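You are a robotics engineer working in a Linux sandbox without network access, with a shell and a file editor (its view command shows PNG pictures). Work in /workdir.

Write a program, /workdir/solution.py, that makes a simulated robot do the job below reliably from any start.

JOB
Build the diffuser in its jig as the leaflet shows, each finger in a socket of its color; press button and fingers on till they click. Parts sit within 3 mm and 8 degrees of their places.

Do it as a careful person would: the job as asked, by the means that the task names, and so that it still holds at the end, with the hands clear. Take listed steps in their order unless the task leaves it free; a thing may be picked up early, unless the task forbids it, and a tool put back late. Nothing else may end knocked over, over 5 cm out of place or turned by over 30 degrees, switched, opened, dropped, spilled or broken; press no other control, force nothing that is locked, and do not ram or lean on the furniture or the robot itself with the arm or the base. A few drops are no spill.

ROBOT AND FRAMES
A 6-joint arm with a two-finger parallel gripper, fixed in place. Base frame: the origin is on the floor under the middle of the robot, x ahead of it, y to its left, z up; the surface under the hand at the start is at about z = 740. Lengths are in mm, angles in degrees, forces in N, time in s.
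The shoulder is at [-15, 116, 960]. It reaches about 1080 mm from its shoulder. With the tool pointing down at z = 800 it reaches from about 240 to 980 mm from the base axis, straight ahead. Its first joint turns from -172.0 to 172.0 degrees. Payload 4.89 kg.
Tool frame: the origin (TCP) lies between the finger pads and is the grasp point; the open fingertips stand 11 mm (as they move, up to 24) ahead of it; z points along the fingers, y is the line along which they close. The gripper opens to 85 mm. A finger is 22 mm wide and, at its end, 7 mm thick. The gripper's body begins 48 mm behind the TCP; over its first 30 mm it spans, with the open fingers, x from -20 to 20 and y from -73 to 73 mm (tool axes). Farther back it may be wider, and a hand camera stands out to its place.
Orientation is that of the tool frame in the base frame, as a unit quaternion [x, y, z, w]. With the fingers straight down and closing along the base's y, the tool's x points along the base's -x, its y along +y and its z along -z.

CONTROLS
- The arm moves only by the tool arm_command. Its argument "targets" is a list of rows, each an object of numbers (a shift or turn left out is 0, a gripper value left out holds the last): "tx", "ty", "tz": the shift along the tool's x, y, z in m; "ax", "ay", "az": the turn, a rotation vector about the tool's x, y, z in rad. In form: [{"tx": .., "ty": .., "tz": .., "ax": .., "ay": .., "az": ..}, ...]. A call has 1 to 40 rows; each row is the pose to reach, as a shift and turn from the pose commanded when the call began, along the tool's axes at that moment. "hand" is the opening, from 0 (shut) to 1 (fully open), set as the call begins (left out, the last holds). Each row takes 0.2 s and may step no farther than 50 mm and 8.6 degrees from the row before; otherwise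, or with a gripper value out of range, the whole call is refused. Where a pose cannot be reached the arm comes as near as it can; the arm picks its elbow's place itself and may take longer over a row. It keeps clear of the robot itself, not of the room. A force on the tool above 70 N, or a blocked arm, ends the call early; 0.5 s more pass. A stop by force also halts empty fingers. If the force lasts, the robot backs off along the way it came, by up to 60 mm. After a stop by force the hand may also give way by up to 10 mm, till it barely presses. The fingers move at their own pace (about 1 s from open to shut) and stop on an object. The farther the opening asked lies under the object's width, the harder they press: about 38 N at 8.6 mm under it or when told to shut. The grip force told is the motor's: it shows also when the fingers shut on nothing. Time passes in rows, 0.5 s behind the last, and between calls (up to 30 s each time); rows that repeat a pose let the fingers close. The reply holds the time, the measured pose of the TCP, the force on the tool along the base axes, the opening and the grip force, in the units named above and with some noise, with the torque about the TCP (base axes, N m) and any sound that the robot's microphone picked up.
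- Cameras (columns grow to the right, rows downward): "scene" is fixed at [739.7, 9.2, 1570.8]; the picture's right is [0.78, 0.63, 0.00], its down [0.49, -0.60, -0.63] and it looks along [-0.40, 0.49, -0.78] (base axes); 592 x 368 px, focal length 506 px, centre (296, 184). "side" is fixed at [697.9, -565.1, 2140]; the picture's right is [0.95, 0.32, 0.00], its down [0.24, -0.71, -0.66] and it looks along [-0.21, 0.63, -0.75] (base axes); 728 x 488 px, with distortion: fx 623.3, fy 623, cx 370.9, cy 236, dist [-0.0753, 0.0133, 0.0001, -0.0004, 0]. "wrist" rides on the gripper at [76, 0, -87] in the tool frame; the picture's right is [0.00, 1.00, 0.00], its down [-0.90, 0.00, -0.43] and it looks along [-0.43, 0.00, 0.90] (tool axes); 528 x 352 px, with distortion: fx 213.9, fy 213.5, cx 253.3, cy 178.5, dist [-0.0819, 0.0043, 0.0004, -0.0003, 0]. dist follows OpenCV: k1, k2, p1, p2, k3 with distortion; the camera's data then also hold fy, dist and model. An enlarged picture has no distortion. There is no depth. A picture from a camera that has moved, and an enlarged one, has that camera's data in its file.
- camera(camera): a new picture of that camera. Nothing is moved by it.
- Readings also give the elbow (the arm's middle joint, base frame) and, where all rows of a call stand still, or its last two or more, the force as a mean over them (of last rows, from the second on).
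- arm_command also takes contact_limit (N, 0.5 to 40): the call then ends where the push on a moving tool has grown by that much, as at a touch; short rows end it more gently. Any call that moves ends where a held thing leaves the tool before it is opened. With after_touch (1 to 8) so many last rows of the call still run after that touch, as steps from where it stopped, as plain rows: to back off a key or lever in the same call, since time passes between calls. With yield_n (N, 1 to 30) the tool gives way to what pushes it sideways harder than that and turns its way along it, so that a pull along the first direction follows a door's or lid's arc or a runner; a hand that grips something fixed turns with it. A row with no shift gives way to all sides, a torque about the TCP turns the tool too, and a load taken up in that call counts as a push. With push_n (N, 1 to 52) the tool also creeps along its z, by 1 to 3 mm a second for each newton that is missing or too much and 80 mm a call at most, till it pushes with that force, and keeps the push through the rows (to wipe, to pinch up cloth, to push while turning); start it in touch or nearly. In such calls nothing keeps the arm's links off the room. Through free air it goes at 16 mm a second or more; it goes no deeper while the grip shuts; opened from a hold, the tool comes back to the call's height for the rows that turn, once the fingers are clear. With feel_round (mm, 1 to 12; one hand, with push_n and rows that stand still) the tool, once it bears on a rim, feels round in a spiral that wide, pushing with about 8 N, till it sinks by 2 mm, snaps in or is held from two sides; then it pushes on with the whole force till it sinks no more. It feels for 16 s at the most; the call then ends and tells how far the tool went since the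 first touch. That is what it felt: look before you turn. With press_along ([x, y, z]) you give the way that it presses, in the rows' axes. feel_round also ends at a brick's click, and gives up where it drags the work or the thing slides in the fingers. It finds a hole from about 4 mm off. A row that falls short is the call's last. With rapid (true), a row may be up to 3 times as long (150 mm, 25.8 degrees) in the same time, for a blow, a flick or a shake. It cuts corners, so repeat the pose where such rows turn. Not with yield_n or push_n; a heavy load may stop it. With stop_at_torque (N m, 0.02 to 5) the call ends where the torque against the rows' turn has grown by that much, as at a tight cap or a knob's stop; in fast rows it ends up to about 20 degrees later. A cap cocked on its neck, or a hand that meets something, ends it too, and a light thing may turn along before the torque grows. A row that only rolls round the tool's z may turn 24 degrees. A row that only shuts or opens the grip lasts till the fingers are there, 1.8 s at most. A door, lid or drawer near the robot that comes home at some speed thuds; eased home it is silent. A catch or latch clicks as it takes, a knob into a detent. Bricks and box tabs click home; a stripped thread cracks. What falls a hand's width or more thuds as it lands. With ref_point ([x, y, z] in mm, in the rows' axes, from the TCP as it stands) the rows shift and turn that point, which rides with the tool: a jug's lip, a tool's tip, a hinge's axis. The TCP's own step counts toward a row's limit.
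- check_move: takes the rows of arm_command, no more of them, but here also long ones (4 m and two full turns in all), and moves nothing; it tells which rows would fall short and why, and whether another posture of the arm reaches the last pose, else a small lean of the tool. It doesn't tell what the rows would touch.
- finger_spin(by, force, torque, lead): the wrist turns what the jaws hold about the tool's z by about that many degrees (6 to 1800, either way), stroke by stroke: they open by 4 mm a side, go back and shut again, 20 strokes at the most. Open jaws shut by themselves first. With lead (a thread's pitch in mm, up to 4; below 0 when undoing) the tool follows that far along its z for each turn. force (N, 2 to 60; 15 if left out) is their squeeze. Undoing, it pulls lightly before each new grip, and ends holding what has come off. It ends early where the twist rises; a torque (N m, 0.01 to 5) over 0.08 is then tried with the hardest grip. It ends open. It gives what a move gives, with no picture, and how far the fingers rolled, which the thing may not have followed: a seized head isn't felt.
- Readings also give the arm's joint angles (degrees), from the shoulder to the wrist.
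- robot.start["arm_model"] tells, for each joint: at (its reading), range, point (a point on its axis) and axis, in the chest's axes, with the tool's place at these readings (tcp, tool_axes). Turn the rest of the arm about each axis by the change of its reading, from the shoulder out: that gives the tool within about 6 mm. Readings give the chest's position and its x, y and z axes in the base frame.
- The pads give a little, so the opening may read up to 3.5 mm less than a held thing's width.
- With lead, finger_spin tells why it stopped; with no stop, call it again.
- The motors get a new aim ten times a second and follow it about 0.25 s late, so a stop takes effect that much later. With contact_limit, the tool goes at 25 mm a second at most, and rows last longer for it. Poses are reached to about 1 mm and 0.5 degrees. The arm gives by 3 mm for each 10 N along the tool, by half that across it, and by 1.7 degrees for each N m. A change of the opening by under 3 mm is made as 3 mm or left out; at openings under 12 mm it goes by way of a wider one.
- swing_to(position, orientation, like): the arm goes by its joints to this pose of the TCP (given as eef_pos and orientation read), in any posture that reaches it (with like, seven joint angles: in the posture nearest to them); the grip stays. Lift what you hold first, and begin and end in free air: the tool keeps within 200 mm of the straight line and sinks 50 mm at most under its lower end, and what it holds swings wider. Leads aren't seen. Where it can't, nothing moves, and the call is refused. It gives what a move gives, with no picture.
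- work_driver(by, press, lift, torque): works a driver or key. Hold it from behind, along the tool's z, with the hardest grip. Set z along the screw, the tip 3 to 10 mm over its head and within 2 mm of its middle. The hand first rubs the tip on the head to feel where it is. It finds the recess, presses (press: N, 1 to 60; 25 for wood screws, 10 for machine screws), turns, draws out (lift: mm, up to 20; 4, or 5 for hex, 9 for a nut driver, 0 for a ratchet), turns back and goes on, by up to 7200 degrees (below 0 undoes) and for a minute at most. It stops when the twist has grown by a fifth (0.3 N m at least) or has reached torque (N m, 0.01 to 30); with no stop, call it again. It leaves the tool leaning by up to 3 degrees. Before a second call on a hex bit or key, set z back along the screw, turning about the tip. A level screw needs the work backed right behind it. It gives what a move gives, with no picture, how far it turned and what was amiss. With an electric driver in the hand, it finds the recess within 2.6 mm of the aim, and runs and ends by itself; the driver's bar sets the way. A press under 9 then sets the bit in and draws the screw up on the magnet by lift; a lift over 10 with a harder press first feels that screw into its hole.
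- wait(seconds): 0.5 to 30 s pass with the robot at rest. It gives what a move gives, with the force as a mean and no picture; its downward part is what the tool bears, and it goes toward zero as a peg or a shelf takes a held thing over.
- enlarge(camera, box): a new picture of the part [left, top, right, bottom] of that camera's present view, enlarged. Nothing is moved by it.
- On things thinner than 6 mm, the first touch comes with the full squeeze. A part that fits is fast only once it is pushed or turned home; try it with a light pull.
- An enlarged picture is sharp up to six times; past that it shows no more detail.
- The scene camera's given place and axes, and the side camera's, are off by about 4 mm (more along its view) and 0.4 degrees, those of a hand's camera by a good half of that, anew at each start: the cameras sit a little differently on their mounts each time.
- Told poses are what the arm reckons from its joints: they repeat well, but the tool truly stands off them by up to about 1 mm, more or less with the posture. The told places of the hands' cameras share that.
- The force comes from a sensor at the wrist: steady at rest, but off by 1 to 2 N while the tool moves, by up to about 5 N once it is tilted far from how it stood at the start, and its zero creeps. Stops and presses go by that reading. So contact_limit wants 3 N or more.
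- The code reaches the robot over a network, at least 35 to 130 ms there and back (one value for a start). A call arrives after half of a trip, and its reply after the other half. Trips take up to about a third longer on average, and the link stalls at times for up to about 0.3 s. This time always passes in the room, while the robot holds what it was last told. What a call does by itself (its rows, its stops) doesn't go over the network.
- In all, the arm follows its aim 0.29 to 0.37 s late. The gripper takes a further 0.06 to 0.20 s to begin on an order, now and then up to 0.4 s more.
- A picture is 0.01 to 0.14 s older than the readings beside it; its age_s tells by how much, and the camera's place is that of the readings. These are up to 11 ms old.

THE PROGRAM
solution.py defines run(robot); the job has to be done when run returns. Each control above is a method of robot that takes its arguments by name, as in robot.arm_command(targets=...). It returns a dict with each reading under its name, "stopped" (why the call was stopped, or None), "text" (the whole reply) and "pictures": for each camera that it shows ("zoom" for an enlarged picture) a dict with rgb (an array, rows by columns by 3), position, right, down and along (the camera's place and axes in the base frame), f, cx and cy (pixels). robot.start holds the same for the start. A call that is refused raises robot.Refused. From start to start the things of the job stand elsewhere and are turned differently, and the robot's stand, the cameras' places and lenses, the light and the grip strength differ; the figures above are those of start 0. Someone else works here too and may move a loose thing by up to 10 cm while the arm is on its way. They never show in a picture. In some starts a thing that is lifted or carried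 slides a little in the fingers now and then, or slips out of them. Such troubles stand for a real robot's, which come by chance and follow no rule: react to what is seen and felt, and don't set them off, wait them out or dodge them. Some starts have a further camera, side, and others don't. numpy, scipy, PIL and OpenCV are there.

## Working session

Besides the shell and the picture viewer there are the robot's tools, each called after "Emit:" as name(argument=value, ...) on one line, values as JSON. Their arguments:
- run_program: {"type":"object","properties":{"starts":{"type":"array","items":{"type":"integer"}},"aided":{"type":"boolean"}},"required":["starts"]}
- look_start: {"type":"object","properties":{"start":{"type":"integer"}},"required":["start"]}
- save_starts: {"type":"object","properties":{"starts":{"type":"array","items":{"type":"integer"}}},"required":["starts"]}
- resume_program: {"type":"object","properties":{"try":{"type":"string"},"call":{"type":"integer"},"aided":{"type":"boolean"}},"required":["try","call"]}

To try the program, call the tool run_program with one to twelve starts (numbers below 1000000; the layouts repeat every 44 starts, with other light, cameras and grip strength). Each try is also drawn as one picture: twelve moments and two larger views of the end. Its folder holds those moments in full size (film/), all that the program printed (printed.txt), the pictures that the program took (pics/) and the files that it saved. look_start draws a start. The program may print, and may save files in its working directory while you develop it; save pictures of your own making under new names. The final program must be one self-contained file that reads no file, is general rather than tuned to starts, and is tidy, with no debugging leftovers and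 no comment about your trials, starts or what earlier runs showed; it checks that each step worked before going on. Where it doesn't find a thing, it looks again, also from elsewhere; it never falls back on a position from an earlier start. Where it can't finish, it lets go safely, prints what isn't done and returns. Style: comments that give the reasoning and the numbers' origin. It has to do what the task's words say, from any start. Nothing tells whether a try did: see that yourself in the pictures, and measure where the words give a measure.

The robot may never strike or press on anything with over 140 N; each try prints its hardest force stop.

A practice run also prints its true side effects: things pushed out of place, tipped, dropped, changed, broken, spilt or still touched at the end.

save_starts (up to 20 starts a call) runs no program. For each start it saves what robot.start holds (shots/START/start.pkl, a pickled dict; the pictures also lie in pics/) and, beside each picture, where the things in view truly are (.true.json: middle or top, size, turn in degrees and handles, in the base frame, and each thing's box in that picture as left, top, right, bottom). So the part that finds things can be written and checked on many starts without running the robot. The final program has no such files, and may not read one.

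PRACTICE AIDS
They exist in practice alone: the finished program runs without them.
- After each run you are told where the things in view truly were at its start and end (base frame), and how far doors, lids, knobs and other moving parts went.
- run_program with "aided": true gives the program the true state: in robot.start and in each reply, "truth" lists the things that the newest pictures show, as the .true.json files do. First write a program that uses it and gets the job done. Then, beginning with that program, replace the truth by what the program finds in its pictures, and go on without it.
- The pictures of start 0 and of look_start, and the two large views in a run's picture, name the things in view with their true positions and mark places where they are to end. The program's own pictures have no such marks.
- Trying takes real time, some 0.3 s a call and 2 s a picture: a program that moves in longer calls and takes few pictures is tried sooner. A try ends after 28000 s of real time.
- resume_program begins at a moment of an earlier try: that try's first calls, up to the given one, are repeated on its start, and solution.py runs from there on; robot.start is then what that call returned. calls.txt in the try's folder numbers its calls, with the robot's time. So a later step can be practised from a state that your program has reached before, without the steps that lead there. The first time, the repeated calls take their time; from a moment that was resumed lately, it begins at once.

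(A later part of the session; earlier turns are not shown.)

```bash
cd /workdir/dev; cat src/40_bench.py src/60_eyes.py
```

```text
# --------------------------------------------------------------- the bench

# The station's frame lies under the jig: x to the right, y away from the robot.
JIG_FROM_RACK = np.array([-150.0, 50.0, 0.0])
LEGS, LEG_TOP = np.array([59 * heading(angle) for angle in (0, 90, 180, 270)]), 74.0
# What the hand keeps off, as corners of boxes: the rack, the neighbours' work (hair rollers
# and their taller heater on the left, a folding brush on the right), and the jig's legs.
BRUSH = np.array([(315, -70, -99), (425, 5, 24)])
KEEP_OFF = [((109, -116, -99), (191, 16, RACK_TOP)), ((-900, -165, -99), (-243, 200, 68)),
            ((-900, -165, -99), (-415, 200, 140)), BRUSH,
            *((leg - (7, 7, 99), leg + (7, 7, LEG_TOP)) for leg in LEGS)]
# The leaflets stand behind the mat and lean back by 35 degrees. Until the foot of the
# diffuser's has been seen, and for the neighbours', the mat's edge plus 25 mm stands for it.
LEAFLET_FOOT, LEAFLET_LEAN, LEAFLET_TOP, LEAFLET_HALF = 149.0, np.radians(35), 275.0, 185.0
# Where parts are sought: from the bench's edge to the leaflets, but not on the rollers' mat.
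PARTS_RIGHT, PARTS_FRONT, ROLLER_MAT_CORNER = 420.0, -430.0, (-240.0, -170.0)
TALLEST = 140.0


def sits_at(part, home, slack=1.0):
    """The task's measure, 3 mm and 8 degrees. The plate repeats every 120 degrees; all else is round.

    A picture from above tells height only by size, to about 3 mm, so that is allowed for.
    """
    turned = wrap(bearing(part.R[:, 0]) - bearing(home.R[:, 0]), 120) * (part.kind == "plate")
    return (norm((part.p - home.p) * [1, 1, 0.5]) < 3 * slack
            and max(angle_between(part.axis, home.axis), abs(turned)) < 8 * slack)


class Bench:
    """What stands where, and how much room that leaves."""

    def __init__(self, rack):
        self.rack = rack
        self.table = float(rack.p[2])
        self.station = Thing("station", rack.place(JIG_FROM_RACK), rack.R)
        self.bowl = Thing("bowl", self.station.p, rack.R)
        self.loose, self.built = [], []
        self.mirages = []                   # things that looked like parts only from afar
        self.foot = (0.0, LEAFLET_FOOT)     # the leaflet's foot, as slope and offset of a line

    @property
    def holes(self):
        return self.rack.place(RACK_HOLES)

    def fitted(self, kind):
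        return [part for part in self.built if part.kind == kind]

    def known(self, kind):
        return [part for part in self.loose if part.kind == kind]

    def missing(self, kind):
        """How many parts of a kind are still to be fitted."""
        return (3 if kind in FINGERS else 1) - len(self.fitted(kind))

    def next_kind(self):
        return next((kind for kind in ORDER if self.missing(kind)), None)

    def home(self, kind):
        """The place of a part on the post. The leaflet's top view has a pink socket toward the reader."""
        return Thing(kind, self.bowl.p + SEAT[kind] * UP, self.station.R @ turn(-90 * UP))

    def socket(self, index):
        """The place of a finger that is home."""
        plate = self.fitted("plate")[0]
        return Thing(socket_colour(index), plate.place(socket_offset(index) + PLATE_FACE * UP), plate.R)

    def open_sockets(self, colour):
        sockets = [self.socket(index) for index in range(6) if socket_colour(index) == colour]
        return [socket for socket in sockets if all(norm(finger.p - socket.p) > 15 for finger in self.fitted(colour))]

    def socket_under(self, finger):
        """The open socket that a loose finger stands in, clicked or not; or None."""
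        return next((socket for socket in self.open_sockets(finger.kind) if sits_at(finger, socket, 2)), None)

    def on_jig(self, point):
        return norm((point - self.bowl.p)[:2]) < RIM_RADIUS and point[2] > self.table + 35

    def floor_at(self, point):
        """The height of what a thing there rests on: face plate, rack or bench."""
        on_rack = (abs(self.rack.own(point)[:2]) < RACK_HALF).all()
        return self.table + (FACE_HOME if self.on_jig(point) else RACK_TOP * on_rack)

    def rests_plainly(self, finger):
        """Is it all on the bench, or all on the rack? Only then one picture tells its pose."""
        floors = {self.floor_at(finger.place(height * UP)) for height in (-PEG, FINGER_TOP[finger.kind])}
        return len(floors) == 1 and not self.on_jig(finger.middle)

    def leaflet_foot(self, x):
        foot = np.polyval(self.foot, x)
        return np.where(abs(x) < LEAFLET_HALF, foot, np.clip(foot, LEAFLET_FOOT - 20, LEAFLET_FOOT))

    def room(self, points, ignore=None):
        """The least distance from points to anything but the bench top."""
        own = self.station.own(points)
        slope = (self.leaflet_foot(own[:, 0]) - own[:, 1]) * np.cos(LEAFLET_LEAN) + own[:, 2] * np.sin(LEAFLET_LEAN)
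        gaps = [np.maximum(slope, own[:, 2] - LEAFLET_TOP).min()]
        near = own[:, 2] < max(TALLEST + 30, own[:, 2].min() + 30)
        own, points = own[near], points[near]
        gaps += [box_distance(np.maximum(low - own, own - high)).min() for low, high in KEEP_OFF]
        gaps += [distance_to(thing, points).min() for thing in [self.bowl] + self.built + self.loose
                 if thing is not ignore]
        return min(gaps)

    def find_leaflet(self, view):
        """Its foot is the straight line behind the jig where bench or mat give way to cream card."""
        x, y = np.meshgrid(np.arange(-150.0, 151, 3), np.arange(105.0, 250))
        feet = []
        for slope in np.arange(-0.3, 0.31, 0.01):
            rgb = view.sample(view.project(self.station.place(np.stack([x, y + slope * x, 0 * x], -1))))
            # About 0.017 on the card and 0.004 on the bench. The cold mat and warm parts are cut off.
            warmth = ndimage.correlate1d((rgb[..., 0] - rgb[..., 2]) / (rgb.sum(-1) + 0.1), np.full(5, 0.2), axis=0)
            warmth = np.clip(warmth, 0, 0.025)
            steps = np.nan_to_num(warmth[6:] - warmth[:-6]).mean(1)
            feet.append((steps.max(), slope, y[steps.argmax() + 3, 0]))
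        step, slope, offset = max(feet)
        if step > 0.004:
            self.foot = (slope, offset - 3)     # the line is good to about 3 mm

    def behind_jig(self, eye, points):
        """Which points the jig, or what is built on it, hides from an eye. It is taken in slices."""
        slices = [(self.bowl.p, height, radius) for height, radius in
                  ((10, 42), (28, 42), (48, 44), (62, 55), (78, 63), (RIM_TOP, 63))]
        slices += [(leg, height, 9) for leg in self.station.place(LEGS) for height in (12, 30, 48, 66)]
        slices += [(self.bowl.p, height, 49) for height in (105, 123)] * (len(self.built) > 3)
        start = points @ [1, 1j, 0]
        drift = (eye @ [1, 1j, 0] - start) / (eye[2] - points[..., 2])
        return np.any([(abs(start + drift * rise - centre @ [1, 1j, 0]) < radius) & (rise > 0)
                       for centre, height, radius in slices for rise in [self.table + height - points[..., 2]]], axis=0)

    def hidden_share(self, eye, points):
        return 0.0 if self.on_jig(points.mean(0)) else self.behind_jig(eye, points).mean()

    def in_sight(self, view, points):
        """Which points of the search area a picture shows; the fingertips cut in under its middle."""
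        local, own = (points - view.p) @ view.R, self.station.own(points)[..., :2]
        on_brush = ((own > BRUSH[0, :2] - 10) & (own < BRUSH[1, :2] + 10)).all(-1)      # it is teal, too
        # The leaflets show pink and teal pictures from about 20 mm above their foot on.
        x, y = np.moveaxis(own, -1, 0)
        in_area = (((x > ROLLER_MAT_CORNER[0]) | (y < ROLLER_MAT_CORNER[1])) & (x < PARTS_RIGHT)
                   & (y > PARTS_FRONT) & (y < self.leaflet_foot(x) + 14))
        return (view.shows(points) & (local[..., 1] < TIP_LINE * local[..., 2]) & in_area & ~on_brush
                & ~self.behind_jig(view.p, points))

    def spot(self, view, centre, half):
        """Rough poses of the loose parts in a picture, and of the fingers' colours that are left over."""
        def top_view(height, explained):
            rest = view.without(map(solid_points, explained))
            rgb, points = rest.from_above(level(centre, self.table + height), half, 1.0)
            rgb[~self.in_sight(view, points)] = np.nan
            return rgb, points

        found = spot_standing_fingers(view, self.holes[self.in_sight(view, self.holes)])
        if self.missing("plate"):
            found += spot_propped_plates(view, self.table) or spot_plates(*top_view(FINGER_RADIUS, []), self.table)
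        low = top_view(FINGER_RADIUS, found)
        others = [part for colour in FINGERS for part in spot_fingers(*low, colour, self.table)]
        if self.missing("button"):
            others += spot_buttons(*low, self.table)
        if self.missing("baffle"):      # the rack's holes look like its bore
            others += [part for part in spot_baffles(*top_view(25, found), self.table)
                       if norm((self.holes - part.p)[:, :2]).min() > 12]
        # A loose plate that is only partly in the picture would pass for strays.
        strays = [] if self.missing("plate") else spot_strays(*top_view(FINGER_RADIUS, found + others), self.table, 70)
        for part in others + strays:
            part.p[2] += self.floor_at(part.middle) - self.table
        return found + others, strays

    def update(self, view, centre, half):
        """Replaces what was known of the part of the bench that the picture shows."""
        found, strays = self.spot(view, centre, half)

        def outdated(part):
            points = solid_points(part)
            return (self.in_sight(view, points).all() and (abs(points - centre)[:, :2] < half).all()
                    or any(new.kind == part.kind and distance_to(new, part.middle) < 3 for new in found))

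        self.loose = [part for part in self.loose if not outdated(part)]
        self.add(found)
        self.add_strays(strays)

    def add(self, parts):
        for part in parts:
            if all(part.kind != ghost.kind or norm(part.middle - ghost.middle) > 8 for ghost in self.mirages):
                self.loose.append(part)

    def add_strays(self, strays):
        """Colour close to a known finger is a piece of that finger."""
        for stray in strays:
            if all(distance_to(part, stray.p) > 12 for part in self.known(stray.kind)):
                self.add([stray])

    def colours_on_jig(self, ring_colours=FINGERS):
        """The points of each fitted finger, and of the socket rings."""
        rings = [self.socket(index) for index in range(6 * len(self.fitted("plate")))]
        return ([solid_points(part) for part in self.built if part.kind in FINGERS]
                + [ring.place(lathe([(0, SOCKET_RING)])) for ring in rings if ring.kind in ring_colours])

    def update_jig(self, view):
        """Measures bowl and plate anew, as they are loose in the jig, and notes what lies on the plate."""
        bare = view.without(self.colours_on_jig(()), 0)
        bowl = track([bare], self.bowl, STANDING)
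        if bowl.match < 0.4:
            raise Setback("the bowl is not seen upright in its jig")
        self.bowl = Thing("bowl", level(bowl.p, self.table), self.bowl.R)
        self.loose = [part for part in self.loose if not self.on_jig(part.middle)]
        for before in self.fitted("plate"):
            seen = track([bare], before, (3, 3, 0.5, 0.1, 0.1, 6))
            if seen.match < 0.4:
                raise Setback("the face plate is not seen in the bowl")
            plate = Thing("plate", level(seen.p, before.p[2]), turn(bearing(seen.R[:, 0]) * UP))
            self.built[1:] = [plate] + [part.seen_from(before).carried_by(plate) for part in self.built[2:]]
            self.spot_on_plate(view, plate.place(PLATE_FACE * UP))

    def spot_on_plate(self, view, face):
        def top_view(explained):
            rgb, points = view.without(explained).from_above(face + FINGER_RADIUS * UP, RIM_RADIUS, 1.0)
            rgb[norm((points - face)[..., :2]) > RIM_RADIUS - 2] = np.nan
            return rgb, points

        if self.missing("button"):
            return self.add([part for part in spot_buttons(*top_view([]), face[2]) if norm(part.p - face) > 16])
        # A lying finger fills nine tenths of its stencil; a ring with a finger standing in it, two thirds.
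        with_rings = top_view(self.colours_on_jig(()))
        lying = [part for colour in FINGERS for part in spot_fingers(*with_rings, colour, face[2], 0.76)]
        self.add(lying)
        standing = [socket for colour in FINGERS for socket in self.open_sockets(colour) if socket_filled(view, socket)]
        rest = top_view(self.colours_on_jig() + [solid_points(part) for part in lying])
        self.add_strays(standing + spot_strays(*rest, face[2], 40))

    def inside_bowl(self, view):
        """A copy of the picture with only what shows through the bowl's mouth."""
        view = view.without([])
        view.rgb[~view.silhouette(self.bowl.place(lathe([(RIM_TOP, RIM_INSIDE - 4)])))] = np.nan
        return view

    def spot_in_bowl(self, view, kind):
        """A part that slipped out of the hand may have come down over the post; the baffle also beside it."""
        guesses = [self.home(kind)]
        if kind == "plate":
            guesses = spot_plates(*view.from_above(guesses[0].place(PLATE_FACE * UP), 75, 1.0), guesses[0].p[2])
        found = [part for part in (track([view], guess, ON_POST[kind]) for guess in guesses) if part.match > 0.6]
        if found or kind != "baffle":
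            return found
        rgb, points = self.inside_bowl(view).from_above(guesses[0].p, 75, 1.0)
        return [part_along(kind, patch.mean(0), heading(0)) for patch in blobs(could_be(rgb, kind), points, 200, 2500)]


# ---------------------------------------------------------- the hand's camera

CREAM = np.array([1.12, 1.08, 1.0])     # the rack's colour against the bench's white


class Eyes:
    """Takes pictures with the hand's camera, corrected for its mount and colour cast."""

    def __init__(self, robot, arm):
        self.robot, self.arm = robot, arm
        self.mount, self.white = np.zeros(6), np.full(3, 170.0)
        self.lens = View(robot.start["pictures"]["wrist"])      # kept in tool coordinates
        self.lens.p, self.lens.R = CAMERA_AT, arm.tool.R.T @ self.lens.R
        self.offsets = []

    def view(self, reply):
        """The told camera place can stand 2 mm off the told tool, the same way in any pose.

        Turning the hand would double that error, so it is taken out; the mean is free of noise.
        """
        self.arm.reading = {**self.arm.reading, **reply}
        picture, = reply["pictures"].values()
        self.offsets.append(picture["position"] - self.arm.tool.place(CAMERA_AT))
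        return View({**picture, "position": picture["position"] - np.mean(self.offsets, 0)}, self.mount, self.white)

    def whole(self):
        return self.view(self.robot.camera(camera="wrist"))

    def zoom(self, points, lowest_row=np.inf):
        """An enlargement round the points; past six times it would show no more."""
        pixels = self.lens.project(self.arm.tool.own(points))
        pixels = np.clip(pixels, 0, np.minimum(self.lens.size, (np.inf, lowest_row)))
        low, high = pixels.min(0), pixels.max(0)
        half = self.lens.size / 2 * np.clip(((high - low + 8) / self.lens.size).max(), 1 / 6, 1)
        middle = np.clip((low + high) / 2, half, self.lens.size - half)
        box = np.rint(np.r_[middle - half, middle + half]).astype(int).tolist()
        return self.view(self.robot.enlarge(camera="wrist", box=box))

    def patch(self, centre, radius):
        """A picture of the bench round a point."""
        return self.zoom(centre + lathe([(0, radius)]), self.lens.centre[1] + TIP_LINE * self.lens.focal[1])

    def close_up(self, thing, rim=5.0):
        """A picture of a thing, with the hand's own fingers blanked out."""
        view = self.zoom(swollen(solid_points(thing), rim))
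        gap, tip = self.arm.width / 2 - 0.8, tip_lead(self.arm.width) + 0.8
        for low, high in (((-12, gap, tip - 40), (12, gap + 17, tip)), ((-20, gap + 2, -60), (20, gap + 34, tip - 40))):
            for side in (1, -1):
                view.blank(self.arm.tool.place(box_points(low, high, 99) * [1, side, 1]))
        return view

    def balance(self, view, rack):
        board = view.from_above(rack.p + RACK_TOP * UP, 30, 2.0)[0]
        self.white = self.white * np.nanmedian(board, axis=(0, 1)) / CREAM

    @staticmethod
    def sight_holes(view, rack):
        """The numbers of the rack's open holes in a picture, and their pixels."""
        rgb, points = view.from_above(rack.p + RACK_TOP * UP, 80, 0.5)
        spots = [patch.mean(0) for patch in blobs(dark_spots(rgb, points, 20, 0.75), points, 55, 130)]
        holes, sighted = rack.place(RACK_HOLES), {}
        for spot in spots:
            number = int(norm(holes - spot).argmin())
            hole = track([view], Thing("hole", spot, np.eye(3)), STANDING, (1.5, 0.8, 0.6))
            if norm(holes[number] - spot) < 15 and hole.match > 0.8:
                sighted[number] = view.project(hole.p)
        return sighted

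    def calibrate(self, sightings, rack):
        """Solves for the mount and the rack's pose so that all pictures agree on the holes."""
        def errors(values):
            holes = rack.moved(np.r_[values[6:9], 0, 0, values[9]]).place(RACK_HOLES)
            misses = []
            for view, sighted in sightings:
                view.remount(values[:6])
                misses += [(view.project(holes[k]) - pixel) * view.depth(holes[k]) / view.focal
                           for k, pixel in sighted.items()]
            # Holes are found to 0.2 mm; the task gives the mount as off by about 2.5 mm and 0.25 degrees.
            return np.r_[np.ravel(misses) / 0.2, values / [2.5, 2.5, 4, 0.25, 0.25, 0.25, 30, 30, 10, 10]]

        fit = least_squares(errors, np.r_[self.mount, np.zeros(4)], loss="soft_l1", f_scale=2.0)
        self.mount = fit.x[:6]
        return rack.moved(np.r_[fit.x[6:9], 0, 0, fit.x[9]]), 0.2 * np.sqrt(np.mean(fit.fun[:-10] ** 2))
```

```bash
cd /workdir/dev; cat src/50_planner.py
```

```text
# ------------------------------------------------------------ planning poses

WRIST_RADIUS = 68.0
# Room that is ample, that will just do, and that is kept while travelling fast.
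AMPLE, SCANT, TRAVEL = 7.0, 2.5, 14.0
# A TCP this high over the bench takes any part over the built diffuser.
CRUISE = 180.0
HOVER = 14.0        # free height under pads or part before a careful descent
RELEASE = 7.0       # the pads give by up to 3.5 mm, so this much more frees a part
# The lean for taking a lying finger; the other 50 degrees are swung out at the rack.
# More would bring the camera down on the bench.
UPEND = -40.0
ROLL = 15.0         # how far a finger can be rolled under a pad of 22 mm and stay well under it


@dataclass(eq=False)
class Grip:
    """A tool pose at a part, the opening to come with, and the widths it may close to."""
    pose: Pose
    opening: float
    widths: list
    shifting: bool = False      # good only for laying the part elsewhere
    swing: float = 0.0          # how much more the hand leans when it lays the part there
    tight: bool = False         # with hardly any room
    hover: Pose = None          # where the hand comes from and goes back to
    stroke: np.ndarray = None   # for no grip, but a touch from above: the way the hand then goes


def off_floor(pads):
    """The pads work 1 mm over a floor on purpose, so only what stands beside them counts."""
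    return np.maximum(pads, [-np.inf, -np.inf, pads[:, 2].min() + AMPLE / 2])


class Planner:
    """Chooses poses and routes that are in reach and clear of everything known."""

    def __init__(self, linkage, bench):
        self.linkage, self.bench = linkage, bench
        self.tried = []         # grips that have failed since the last good one

    def pose(self, point, yaw, tilt=0.0):
        """With the yaw unwrapped into the last joint's range."""
        home = self.linkage.homeward(point)
        return Pose(np.array(point, float), home + wrap(yaw - home), tilt)

    # -- room

    def margin(self, pose, opening, load=None, ignore=None):
        """The room round hand, wrist and load (in tool coordinates); -inf if out of reach."""
        wrist = self.linkage.wrist(pose)
        if wrist is None:
            return -np.inf
        pads, rest = (pose.place(points) for points in hand_points(round(opening)))
        points = [rest, off_floor(pads)]
        if load is not None:
            points.append(pose.place(solid_points(load)))
        return min(self.bench.room(np.concatenate(points), ignore), rest[:, 2].min() - self.bench.table + AMPLE / 2,
                   self.bench.room(wrist, ignore) - WRIST_RADIUS, wrist[:, 2].min() - self.bench.table - WRIST_RADIUS)

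    def raised(self, pose, z):
        """pose lifted to z. Reach shrinks with height, so it is drawn in where it has to be."""
        inward = level(self.linkage.base - pose.p, 0)
        for pull in range(0, 61, 6):
            lifted = pose.at(level(pose.p, max(pose.p[2], z)) + pull * inward / norm(inward))
            if self.linkage.wrist(lifted) is not None:
                break
        return lifted

    def way_up(self, pose, hover):
        yield pose
        yield from pose.line_to(hover, 15)
        yield from hover.line_to(self.raised(hover, self.bench.table + CRUISE), 20)

    def way_margin(self, poses, opening, needed, load=None, ignore=None):
        """The least room at any of the poses; it ends early where that is under what is needed."""
        least = np.inf
        for pose in poses:
            least = min(least, self.margin(pose, opening, load, ignore))
            if least < needed:
                break
        return least

    def working_margin(self, pose, opening, needed, ignore=None):
        """The room at a pose and on the way up from it."""
        return self.way_margin(self.way_up(pose, pose.shifted(45 * UP)), opening, needed, ignore=ignore)

    @staticmethod
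    def choose(options, margin_of, least=SCANT, ample=AMPLE):
        """The first option with ample room, else the roomiest that will do, else None."""
        best = None
        for option in options:
            margin = margin_of(option, least)
            if margin >= ample:
                return option
            if margin >= least:
                best, least = option, margin + 0.5
        return best

    def route(self, start, goal, opening, load=None):
        """Corners of the lowest clear way: up, across and down, else by way of easier reach."""
        def inward(pose):
            """Nearer the robot, upright, and well off the last joint's stops."""
            spoke, home = level(pose.p - self.linkage.base, 0), self.linkage.homeward(pose.p)
            return Pose(pose.p - spoke * max(0.0, 1 - 700 / norm(spoke)), np.clip(pose.yaw, home - 140, home + 140))

        def can_lift(pose, lifted):     # every pose was chosen with room straight above it
            return norm((lifted.p - pose.p)[:2]) < 1 or self.way_margin(pose.line_to(lifted, 15), opening, 0, load) > 0

        for detour in (False, True):
            for height in self.bench.table + np.arange(60, 331, 30):
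                first, last = self.raised(start, height), self.raised(goal, height)
                corners = [first] + [inward(first), inward(last)] * detour + [last]
                across = [pose for a, b in zip([first] + corners, corners) for pose in a.line_to(b, 20, 6)]
                if (self.way_margin(across[::-1], opening, TRAVEL, load) >= TRAVEL
                        and can_lift(start, first) and can_lift(goal, last)):
                    return corners + [goal]
        return None

    # -- looking

    def gaze(self, target, distance, yaw, tilt=0.0, aim=0.15):
        """The pose that has target before the camera; aim 0.15 is the middle of its free view."""
        in_view = CAMERA_AT + distance * np.array([-aim, 0, 1]) / np.hypot(aim, 1)
        return self.pose(target - self.pose(target, yaw, tilt).R @ in_view, yaw, tilt)

    def lookout(self, target, distance, radius, opening, yaw, load=None, other_eye=None, facing=UP):
        """A pose to see a patch from as squarely as may be, past the jig, with little turning from yaw.

        For depth, the line of sight is kept 25 degrees or more from that of the other eye.
        """
        patch = target + lathe([(0, radius)])[::6]
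        options = []
        for turned, tilt, farther in itertools.product(range(-165, 166, 15), range(-40, 31, 10), (0, 40)):
            pose = self.gaze(target, distance + farther, yaw + turned, tilt)
            eye = pose.place(CAMERA_AT)
            if other_eye is None or angle_between(eye - target, other_eye - target) > 25:
                options.append((300 * self.bench.hidden_share(eye, patch) + max(angle_between(eye - target, facing), 9)
                                + 0.3 * abs(tilt) + 0.1 * abs(pose.yaw - yaw) + 0.2 * farther, pose))
        return next((pose for _, pose in sorted(options, key=lambda option: option[0])
                     if self.margin(pose, opening, load) >= TRAVEL and self.working_margin(pose, opening, 0) > 0), None)

    # -- gripping

    def hub_pose(self, part, yaw, tilt):
        """The pads' middle line crosses the part's axis 5 mm behind their tips."""
        (width, low), pose = HUB[part.kind], self.pose(part.p, yaw, tilt)
        slant = angle_between(-pose.R[:, 2], part.axis)
        height = low + 5 * abs(np.cos(np.radians(slant))) + PAD_HALF * np.sin(np.radians(slant))
        return pose.at(part.place(height * UP) - (tip_lead(width) - 5) * pose.R[:, 2])

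    def upright_grips(self, part):
        width, home = HUB[part.kind][0], self.linkage.homeward(part.p)
        for tilt, turned in itertools.product((0, -7, 7, -14, 14, -24, 24), sorted(range(-165, 166, 15), key=abs)):
            yield Grip(self.hub_pose(part, home + turned, tilt), width + 11, [width])

    def righting_grips(self, part, spare):
        """On a propped disc, square to its lean: by the hub, or the baffle across its flange.

        The hand then swings as far toward upright as it can near the bench. The baffle's
        weight is low, so from up to 75 degrees it falls on its underside by itself.
        """
        options, hub, flange = [], HUB[part.kind][0], extents(part.kind)[2]
        for (side, lean), tilt in itertools.product(((0, part.lean), (180, -part.lean)), range(-60, 61, 6)):
            yaw, slant = bearing(part.axis) + side, abs(tilt + lean)
            swing = np.clip(tilt + lean, UPEND, 62) - tilt
            if slant < (45 if part.kind == "plate" else 100):       # beyond that the flange is in the way
                options.append((slant, Grip(self.hub_pose(part, yaw, tilt), hub + spare, [hub], True, swing)))
            if part.kind == "baffle":
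                pose = self.pose(part.p, yaw, tilt)
                options += [(100 + abs(lean - swing) + abs(shift),
                             Grip(pose.at(part.p - pose.R @ (shift, 0, tip_lead(flange) - 6)), flange + spare, [flange],
                                  True, swing)) for shift in (0, 5, -5)]
        return [grip for _, grip in sorted(options, key=lambda option: option[0])]

    def floor_pose(self, point, floor, yaw, tilt, width=14):
        """Closed to width, the pads' low corner is 1 mm over the floor, and point in the middle of what they cover."""
        sine, cosine = abs(np.sin(np.radians(tilt))), np.cos(np.radians(tilt))
        rise = point[2] - floor - 1
        inset = min(PAD_HALF, rise / max(2 * sine, 1e-6))
        on_pad = np.array([-np.sign(tilt) * (PAD_HALF - inset), 0, tip_lead(width) - (rise - inset * sine) / cosine])
        pose = self.pose(point, yaw, tilt)
        return pose.at(point - pose.R @ on_pad)

    def upending_grips(self, part):
        """Leaning over the top end, for a quarter turn. The pads' foremost corner ends 15 mm under their middle.

        That leaves 5 mm of a finger's peg free, and is about level with a button's underside.
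        A button on its dome may be taken from any side, and comes to lie.
        """
        if part.kind in FINGERS:
            pose = self.floor_pose(part.place(13 * UP), floor_under(part), bearing(part.axis),
                                   UPEND - 0.4 * FINGER_DIP[part.kind])
            return [Grip(pose, opening, [14]) for opening in (25, 21)]
        floor, width = solid_points(part)[:, 2].min(), 2 * BUTTON_RADIUS
        around = self.linkage.homeward(part.p) + np.array(sorted(range(-165, 166, 15), key=abs))
        return [Grip(self.floor_pose(level(part.middle, floor + BUTTON_RADIUS) + 5 * heading(yaw), floor, yaw, UPEND),
                     width + 11, [width], shifting=True, swing=90.0)
                for yaw in (around if abs(part.axis[2]) > 0.5 else [bearing(part.axis)])]

    def shifting_grips(self, part, askews, tilts, shifts):
        """On a finger or button in any pose. Taken askew it turns into line; at 90 degrees it is held by its ends."""
        points, (bottom, top, width) = solid_points(part), extents(part.kind)
        floors = [floor for floor in self.bench.table + np.array([0, RACK_TOP, FACE_HOME])
                  if 4 < part.middle[2] - floor < 25]
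        ends, widths = part.place(np.outer((bottom, top), UP)), [width - 4, width, top - bottom]
        for askew, tilt, side, (shift, spare), floor in itertools.product(askews, tilts, (0, 180), shifts, floors):
            yaw = bearing(part.axis) + side + askew
            # The pads have to be over the part. A leaning one has only its corner that low.
            extent = np.ptp(ends @ heading(yaw)) / 2
            if abs(shift) <= (max(extent, PAD_HALF - 5) if abs(tilt) < 20 else 0 if askew else extent):
                low = level(part.middle, max(ends[:, 2].min() - 1, floor + 3.5))     # both ends need cover
                pose = self.floor_pose(low + shift * heading(yaw), floor, yaw, tilt, widths[1 + (abs(askew) > 80)])
                yield Grip(pose, np.ptp(points @ heading(yaw + 90)) + spare, widths, shifting=True)

    def rolling_touches(self, finger, behind):
        """Shut fingertips on the thick end, so far behind its crest, to roll a finger into more room."""
        def room_after(way):
            return self.bench.room(solid_points(finger) + ROLL * way, finger)

        way = max((heading(bearing(finger.axis) + side) for side in (90, -90)), key=room_after)
        if room_after(way) > room_after(0) + ROLL / 4:
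            crest = level(finger.place(6 * UP), self.bench.table + 2 * FINGER_RADIUS + tip_lead(0))
            for turned in (0, 180):     # the finger goes half as far as the hand
                yield Grip(self.pose(crest - behind * way, bearing(way) + turned), 0, [], shifting=True,
                           stroke=(ROLL + 2 * behind) * way)

    def approaches(self, grips, part):
        """Each grip from straight above; beside the bowl, which overhangs, also from aslant."""
        top = solid_points(part)[:, 2].max()
        for grip in grips:
            pose = grip.pose
            if any(norm(pose.p - old.p) < 4 and norm(pose.R - old.R).max() < 0.15 for old in self.tried):
                continue
            rise = top + HOVER - (pose.p[2] - tip_drop(14, pose.tilt))
            yield replace(grip, hover=pose.shifted(rise * UP))
            if pose.tilt and norm((part.p - self.bench.bowl.p)[:2]) < 110:
                back = np.sign(pose.tilt) * np.tan(np.radians(max(abs(pose.tilt), 35))) * heading(pose.yaw)
                yield replace(grip, hover=pose.shifted(rise * (UP - back)))

    def grip_margin(self, part, grip, needed):
        """The hand's room, in and out. The part only has to come free; it may brush what it lay against."""
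        margin = self.way_margin(self.way_up(grip.pose, grip.hover), grip.opening, needed, ignore=part)
        if margin < needed:
            return margin
        if grip.stroke is not None:
            return min(margin, self.working_margin(grip.pose.shifted(grip.stroke), 0, needed, part))
        if self.bench.room(off_floor(grip.pose.place(jaw_points(grip.opening))), part) < 0:
            return -np.inf      # something else would come between the pads
        load = solid_points(part.seen_from(grip.pose))
        at_rest, *lifted = (self.bench.room(pose.place(load), part) for pose in self.way_up(grip.pose, grip.hover))
        return margin if min(lifted) > min(at_rest, 0) - 2 else -np.inf

    def choose_grip(self, part):
        """The most useful grip that there is room for, or None. Each kind has its least room."""
        kinds = [(self.upright_grips(part), SCANT)] * bool(part.upright)
        if part.propped:
            kinds = [(self.righting_grips(part, 10), SCANT), (self.righting_grips(part, 6), 0.5)]
        lying_flat = part.kind in FINGERS and lies_flat(part)
        toppled = part.kind == "button" and not part.upright
        if part.kind in FINGERS or toppled:
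            if lying_flat or toppled:
                kinds.append((self.upending_grips(part), 5.0))
            tilts, shifts = (0, -6, 6, -13, 13, -22, 22, -32, 32), ((0, 10), (0, 7), (6, 7), (-6, 7))
            kinds.append((self.shifting_grips(part, (0, 90, 18, -18, 35, -35), tilts, shifts), SCANT))
            if lying_flat and abs(floor_under(part) - self.bench.table) < 3:
                kinds += [(self.rolling_touches(part, behind), SCANT) for behind in (ROLL / 2, 0)]
            # In a tight corner: more lean and less to spare; then any angle; at last by one end only.
            usual, odd = (0, 90, 15, -15, 30, -30), (83, -83, 45, -45, 60, -60, 72, -72)
            for askews, shifts in ((usual, (0, 6, -6, 12, -12)), (odd, (0, 6, -6, 12, -12)), (usual, (17, -17))):
                kinds.append((self.shifting_grips(part, askews, tilts + (-42, 42, 52), [(s, 5) for s in shifts]), 0.5))
        for grips, least in kinds:
            if grip := self.choose(self.approaches(grips, part), partial(self.grip_margin, part), least):
                return replace(grip, tight=least < SCANT)
        return None

    def first_to_move(self, part):
        """The part itself, unless it is hemmed in and a loose neighbour is easier to get at."""
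        def hardship(thing):
            grip = self.choose_grip(thing)
            return grip is None, bool(grip and grip.tight)

        near = [other for other in self.bench.loose if other is not part and distance_to(other, part.middle) < 50]
        return min([part] + near, key=hardship) if near else part

    # -- placing

    def holding(self, held, point, yaw, tilt):
        """The pose that brings a held part's origin to point."""
        pose = self.pose(point, yaw, tilt)
        return pose.at(point - pose.R @ held.p)

    def free_spots(self, part):
        """Open places on the bench before the jig, the most central first."""
        spots = [self.bench.station.place(np.array([x, y, 0.0])) for x in range(-160, 161, 40)
                 for y in range(-130, -331, -40)]
        need = 40 + SOLIDS[part.kind][0][3]
        return sorted((spot for spot in spots if self.bench.room(spot[None] + 5 * UP) > need),
                      key=lambda spot: norm(spot - self.bench.station.place(np.array([0, -210.0, 0]))))


def upright_tilt(held):
    """The hand's tilt at which a held part stands upright."""
    return float(np.degrees(np.arctan2(held.axis[0], -held.axis[2])))


def between_pads(held, width):
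    """A part as the closing pads leave it: centred, and a finger in line with them."""
    bottom, top, across = extents(held.kind)
    if abs(held.axis[1]) > 0.5 and abs(width - (top - bottom)) < abs(width - across):     # held by its ends
        return held
    axis = held.axis * [1, 0, 1] / np.hypot(held.axis[0], held.axis[2])
    side = np.array([0.0, 1.0, 0.0])
    R = held.R if held.kind == "plate" else np.c_[np.cross(side, axis), side, axis]
    return Thing(held.kind, held.middle * [1, 0, 1] - MIDDLE[held.kind] * R[:, 2], R)
```

```bash
cd /workdir/dev; cat src/70_worker.py
```

```text
# ------------------------------------------------ moving, looking, handling

# How far a held part's pose may have changed, along and about its own axes. The pads fix y.
# It slides downward between them, which in a hand that swings may be along x as well.
HELD_UPRIGHT, HELD_LEANING = (0.5, 0.3, 4, 0.3, 3, 0.1), (2.5, 0.3, 3, 0.3, 4, 0.1)
HELD_PLATE = (1.5, 1.5, 3, 4, 4, 4)
TOUCH = 5.0         # N; the moving force reading is off by up to 2
# Places in the station's frame from which the bench is searched: all round the jig; then
# in between and farther out, under the bowl between the jig's legs, and on the bowl.
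SURVEY = [(0, 115, 0), (150, 50, 0), (150, -190, 0), (-110, -190, 0), (-130, 50, 0)]
NOOKS = [(0, -300, 0), (0, -110, 0), (-170, -60, 0), (-80, 120, 0), (80, 120, 0), (280, -40, 0), (280, -280, 0),
         (140, -350, 0), (-190, -330, 0), (-380, -300, 0), (290, 100, 0),
         (50, -50, 0), (50, 50, 0), (-50, 50, 0), (-50, -50, 0), (0, 0, FACE_HOME)]


class Worker:
    """The basic skills. Each raises Setback where it did not work."""

    def __init__(self, robot):
        self.robot = robot
        self.arm = Arm(robot)
        self.eyes = Eyes(robot, self.arm)
        self.bench = self.planner = None
        self.held = None        # the part in the hand, in tool coordinates
        self.grip = None        # how it was taken
        self.lost_at = None     # where to look first for a part that went astray

    # -- moving

    def travel(self, goal):
        if goal is None:
            raise Setback("no pose with enough room")
        corners = self.planner.route(self.arm.pose, goal, self.arm.opening, self.held)
        if corners is None:
            raise Setback("no clear way there")
        poses, last = [], self.arm.pose
        for corner in corners:
            if norm(corner.p - last.p) + abs(corner.yaw - last.yaw) + abs(corner.tilt - last.tilt) > 0.5:
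                # The arm lags by 0.3 s, so it waits at each corner rather than cut it.
                poses += last.line_to(corner, 35 if self.held else 45) + [corner] * 2
                last = corner
        arrived = self.arm.send(poses + [goal])
        self.check_grip()
        if not arrived:
            raise Setback("the arm did not get where it was sent")

    def check_grip(self):
        if self.held and self.arm.width < self.arm.opening - 4:
            lost, self.held = self.held.carried_by(self.arm.tool), None
            self.lost_at = level(lost.p, self.bench.floor_at(lost.p))
            self.arm.set_hand(self.arm.opening)     # until it opens, the robot stops every move
            self.arm.slide(self.arm.pose.p + HOVER * UP)
            raise Setback(f"the {NAMES[lost.kind]} slipped out of the hand")

    # -- looking

    def find_station(self):
        """Finds the rack in the first pictures, or else by a look round from above."""
        views = [View(self.robot.start["pictures"][name], white=self.eyes.white)
                 for name in ("wrist", "scene", "side") if name in self.robot.start["pictures"]]
        for view in itertools.chain(views, self.look_round()):
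            rack = spot_rack(view, NOMINAL_TABLE, self.arm.linkage.base)
            if rack and self.calibrate(rack):
                return
        raise GiveUp("the station was not found")

    def look_round(self):
        base = self.arm.linkage.base
        first = bearing(self.arm.p - base)
        self.arm.slide(level(self.arm.p, NOMINAL_TABLE + 340), 45)
        for turned in (0, 25, 50, 25, 0, -25, -50):
            point = level(base + 560 * heading(first + turned), NOMINAL_TABLE + 340)
            goal = Pose(point, self.arm.linkage.homeward(point))
            self.arm.send(self.arm.pose.line_to(goal) + [goal] * 2)
            yield self.eyes.whole()

    def calibrate(self, rack):
        """Looks at the rack from three sides, near and far, and aslant for the depth."""
        self.bench = Bench(rack)
        self.planner = Planner(self.arm.linkage, self.bench)
        home, sightings = self.arm.linkage.homeward(rack.p), []
        for turned, tilt, distance in ((0, 0, 300), (90, 0, 300), (90, 0, 185), (90, -25, 220),
                                       (0, -30, 220), (0, 0, 190), (-90, 0, 185), (-90, 0, 300)):
            pose = self.planner.gaze(rack.p + RACK_TOP * UP, distance, home + turned, tilt)
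            if not self.planner.route(self.arm.pose, pose, self.arm.opening):
                continue
            self.travel(pose)
            view = self.eyes.patch(rack.p + RACK_TOP * UP, 80 if sightings else 125)
            if not sightings:
                rack = spot_rack(view, rack.p[2], self.arm.linkage.base)
                if rack is None:
                    return False
                self.eyes.balance(view, rack)
            sightings.append((view, self.eyes.sight_holes(view, rack)))
        if sum(len(sighted) >= 3 for _, sighted in sightings) < 5:
            return False
        rack, miss = self.eyes.calibrate(sightings, rack)
        self.bench = self.planner.bench = Bench(rack)
        return miss < 0.6

    def look_at(self, target, distance, radius, yaw=None, **wishes):
        yaw = self.arm.pose.yaw if yaw is None else yaw
        self.travel(self.planner.lookout(target, distance, radius, self.arm.opening, yaw, self.held, **wishes))

    def find_leaflet(self):
        behind = self.bench.station.place(np.array([0.0, LEAFLET_FOOT, 0.0]))
        self.look_at(behind, 340, 20, self.arm.linkage.homeward(behind))
        self.bench.find_leaflet(self.eyes.patch(self.bench.station.place(np.array([0.0, 185.0, 0.0])), 165))

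    def look_into_bowl(self, yaw=None):
        """Brings what is known of the jig up to date. Gives the picture."""
        bench, kind = self.bench, self.bench.next_kind()
        self.look_at(bench.bowl.p + RIM_TOP * UP, 190, 50, yaw)
        view = self.eyes.close_up(Thing("plate", bench.bowl.p + RIM_TOP * UP, np.eye(3)))
        bench.update_jig(view)
        if kind in ON_POST and not bench.known(kind):
            bench.add(bench.spot_in_bowl(view, kind))
        return view

    def scan(self, centre, radius):
        """Brings the list of loose parts up to date round a point."""
        self.bench.update(self.eyes.patch(centre, radius), centre, 1.3 * radius)

    def survey(self, place):
        """A wide look round a place. One that cannot be got at is left to the looks beside it."""
        with contextlib.suppress(Setback):
            if self.bench.on_jig(place):
                self.look_into_bowl()
            else:
                self.look_at(place, 340, 20, self.arm.linkage.homeward(place))
                self.scan(place, 210)

    def search(self, kind):
        """Looks from place to place till all parts of a kind are accounted for."""
        bench, near, self.lost_at = self.bench, self.lost_at, None
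        places = list(bench.station.place(np.array(SURVEY + NOOKS)))
        if near is not None:
            places = sorted([near] + places, key=lambda place: norm((place - near)[:2]))
        for place in places:
            self.survey(place)
            if len(bench.known(kind)) >= bench.missing(kind):
                return
        if not bench.known(kind):
            raise Setback(f"no {NAMES[kind]} was found")

    def locate(self, kind, effort=lambda part: 0):
        """A fresh, exact pose of a loose part; someone may have moved it since it was last seen."""
        bench = self.bench
        for _ in range(6):
            if self.lost_at is not None or not bench.known(kind):
                self.search(kind)
            rough = min(bench.known(kind), key=effort)
            target = rough.middle
            if kind == "plate" and rough.propped:
                self.look_at(target, 250, 10, facing=rough.axis)
                self.scan(target, 130)
            elif bench.on_jig(target):
                self.look_into_bowl()
            else:
                self.look_at(level(target, bench.table), 250, 50 if kind == "plate" else 24)
                self.scan(level(target, bench.table), 130)
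            part = min(bench.known(kind), key=lambda part: norm(part.middle - target), default=None)
            exact = part and norm((part.middle - target)[:2]) < 25 and self.measure(part)
            if exact:
                return exact
        raise Setback(f"no {NAMES[kind]} was recognised from close by")

    def measure(self, part):
        """The exact pose of a loose part that is before the camera, or None if it is no such part."""
        bench, view = self.bench, self.eyes.close_up(part, 12)
        exact, enough = best_rest_pose(view, part), 0.6
        if part.kind in FINGERS and (exact.match < 0.85 or not bench.rests_plainly(exact)):
            exact = self.study(part, view, exact)
            enough = 0.3 if bench.socket_under(exact) else 0.5      # its own socket's ring takes half its outline
        elif part.kind == "baffle" and part.propped:
            exact, enough = self.study(part, view, exact), 0.4
        bench.loose.remove(part)
        if exact.match < enough:
            bench.mirages.append(part)
            return None
        bench.loose.append(exact)
        return exact

    def study(self, rough, view, plain):
        """A pose from two sides, for a part that may lean on something; plain is the one view's answer."""
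        bench = self.bench
        self.look_at(rough.middle, 200, 15, other_eye=view.p)
        others = [solid_points(part) for part in bench.known(rough.kind) if part is not rough]
        views = [picture.without(others + bench.colours_on_jig([rough.kind]), 1.5) if rough.kind in FINGERS
                 else bench.inside_bowl(picture) for picture in (view, self.eyes.close_up(rough, 20))]
        plain = track(views, plain, resting_freedom(plain))
        free = [track(views, guess, FREE) for guess in [plain] + poses_from_silhouettes(views, rough)]
        # A freer fit always matches a little better.
        return max([plain] + free, key=lambda fit: fit.match + 0.1 * (fit is plain))

    def has_moved(self, part):
        """A last look before a grip. Where the jig hides the part, the touch has to tell."""
        if self.bench.hidden_share(self.arm.tool.place(CAMERA_AT), solid_points(part)) > 0.4:
            return False
        there = track([self.eyes.close_up(part)], part, resting_freedom(part), (2.0, 1.0, 0.8))
        # Seen aslant, a finger with one end on a sheet of card seems up to 4 mm off.
        return there.match < 0.35 or norm(there.middle - part.middle) > 4.5

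    def see_in_hand(self):
        """Measures how the part sits in the fingers now."""
        tool = self.arm.tool
        expected = self.held.carried_by(tool)
        view = self.eyes.close_up(expected)
        swung = abs(self.arm.pose.tilt - self.grip.pose.tilt) > 20
        freedom = HELD_PLATE if expected.kind == "plate" else HELD_LEANING if swung else HELD_UPRIGHT
        near, far = (track([view], expected, freedom, spans) for spans in ((1.5, 0.8, 0.6), (6, 3, 1.5, 0.8, 0.6)))
        seen = far if far.match > near.match + 0.1 else near
        if seen.match < 0.3:        # one that has slid up behind the pads keeps the fingers as far apart as before
            raise Setback(f"the {NAMES[expected.kind]} is not seen between the pads")
        # A small change is as likely the picture's error as a real one.
        if seen.match > 0.5 and (norm(seen.p - expected.p) > 1.0 or angle_between(seen.axis, expected.axis) > 3):
            self.held = seen.seen_from(tool)

    # -- handling

    def take(self, part):
        """True if the part is now in the hand and fit to go on; False if more room had to be made first."""
        first = self.planner.first_to_move(part)
        target = part if first is part else self.locate(first.kind, lambda other: norm(other.middle - first.middle))
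        grip = self.planner.choose_grip(target)
        if grip is None:
            self.planner.tried.clear()
            raise Setback(f"there is no room to take the {NAMES[target.kind]}")
        self.planner.tried.append(grip.pose)
        self.arm.set_hand(grip.opening)
        self.travel(grip.hover)
        if grip.stroke is not None:
            self.roll(grip)
        else:
            self.pick(target, grip)
            if grip.shifting or target is not part:
                self.set_aside()
        return self.held is not None

    def roll(self, touch):
        """Bears on a lying finger and draws the hand across it. 1.5 mm past the touch is about 5 N more."""
        arm = self.arm
        if arm.feel(touch.pose.p - 4 * UP, TOUCH, 2) and arm.p[2] < touch.pose.p[2] + 3:
            arm.slide(arm.pose.p - 1.5 * UP)
            arm.slide(arm.pose.p + touch.stroke, 3)
        arm.slide(level(arm.pose.p, touch.hover.p[2]), 4)

    def pick(self, part, grip):
        arm = self.arm
        if self.has_moved(part):
            raise Setback(f"the {NAMES[part.kind]} is no longer where it was")
        # The pads may come down on a sheet of card beside the part; they still reach under its middle then.
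        if arm.feel(grip.pose.p, TOUCH) and arm.p[2] > grip.pose.p[2] + 3.5:
            arm.slide(grip.hover.p)
            raise Setback(f"the hand touched something on its way to the {NAMES[part.kind]}")
        arm.centre_on(grip.pose.p)
        arm.set_hand(0)
        if not any(-4 < arm.width - width < 2.5 for width in grip.widths):      # on nothing, or wedged askew
            arm.set_hand(grip.opening)
            arm.slide(grip.hover.p)
            raise Setback(f"the fingers did not close on the {NAMES[part.kind]}")
        self.bench.loose.remove(part)
        self.planner.tried.clear()
        self.held, self.grip = between_pads(part.seen_from(arm.tool), arm.width), grip
        arm.slide(grip.hover.p, 8)
        self.check_grip()

    def let_go(self, rise):
        """Opens just enough to come free, and draws straight up."""
        self.held = None
        self.arm.set_hand(self.arm.opening + RELEASE)
        self.arm.slide(self.arm.pose.p + rise * UP)

    def set_aside(self):
        """Puts the held part down in the open; one that will not stand, so that it can be upended."""
        planner, table, tilt = self.planner, self.bench.table, self.grip.pose.tilt + self.grip.swing
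        hanging = self.held.carried_by(Pose(np.zeros(3), 0.0, tilt))
        height = max(-solid_points(hanging)[:, 2].min(), tip_drop(14, tilt))
        lies = not hanging.upright and hanging.kind not in DISCS

        def laid(pose):
            part = self.held.carried_by(pose)
            if lies and part.kind in FINGERS:
                return lying_finger(part.kind, part.p, bearing(part.axis), table)
            return replace(part, p=part.p + (table - solid_points(part)[:, 2].min()) * UP)

        def margin(pose, needed):
            room = planner.working_margin(pose, self.arm.opening + RELEASE, needed)
            if not lies or room < needed:
                return room
            again = planner.upending_grips(laid(pose))[0]       # it may roll a little, so this is given 6 mm to spare
            return min(room, planner.working_margin(again.pose, again.opening, needed + 6) - 6)

        poses = (planner.pose(level(spot, table + height), self.arm.pose.yaw + turned, tilt)
                 for spot in planner.free_spots(self.held) for turned in sorted(range(-180, 180, 20), key=abs))
        # With its top toward the robot it is easiest to upend.
        pose = planner.choose((pose for pose in poses if not lies
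                               or abs(wrap(bearing(laid(pose).axis) - self.arm.linkage.homeward(pose.p))) < 50), margin)
        if pose is None:
            raise GiveUp("there is no free place on the bench")
        self.travel(pose.shifted(22 * UP))
        self.arm.feel(pose.p - 6 * UP, TOUCH - 1, 3)
        self.check_grip()
        self.bench.loose.append(laid(pose))
        self.let_go(45)
```

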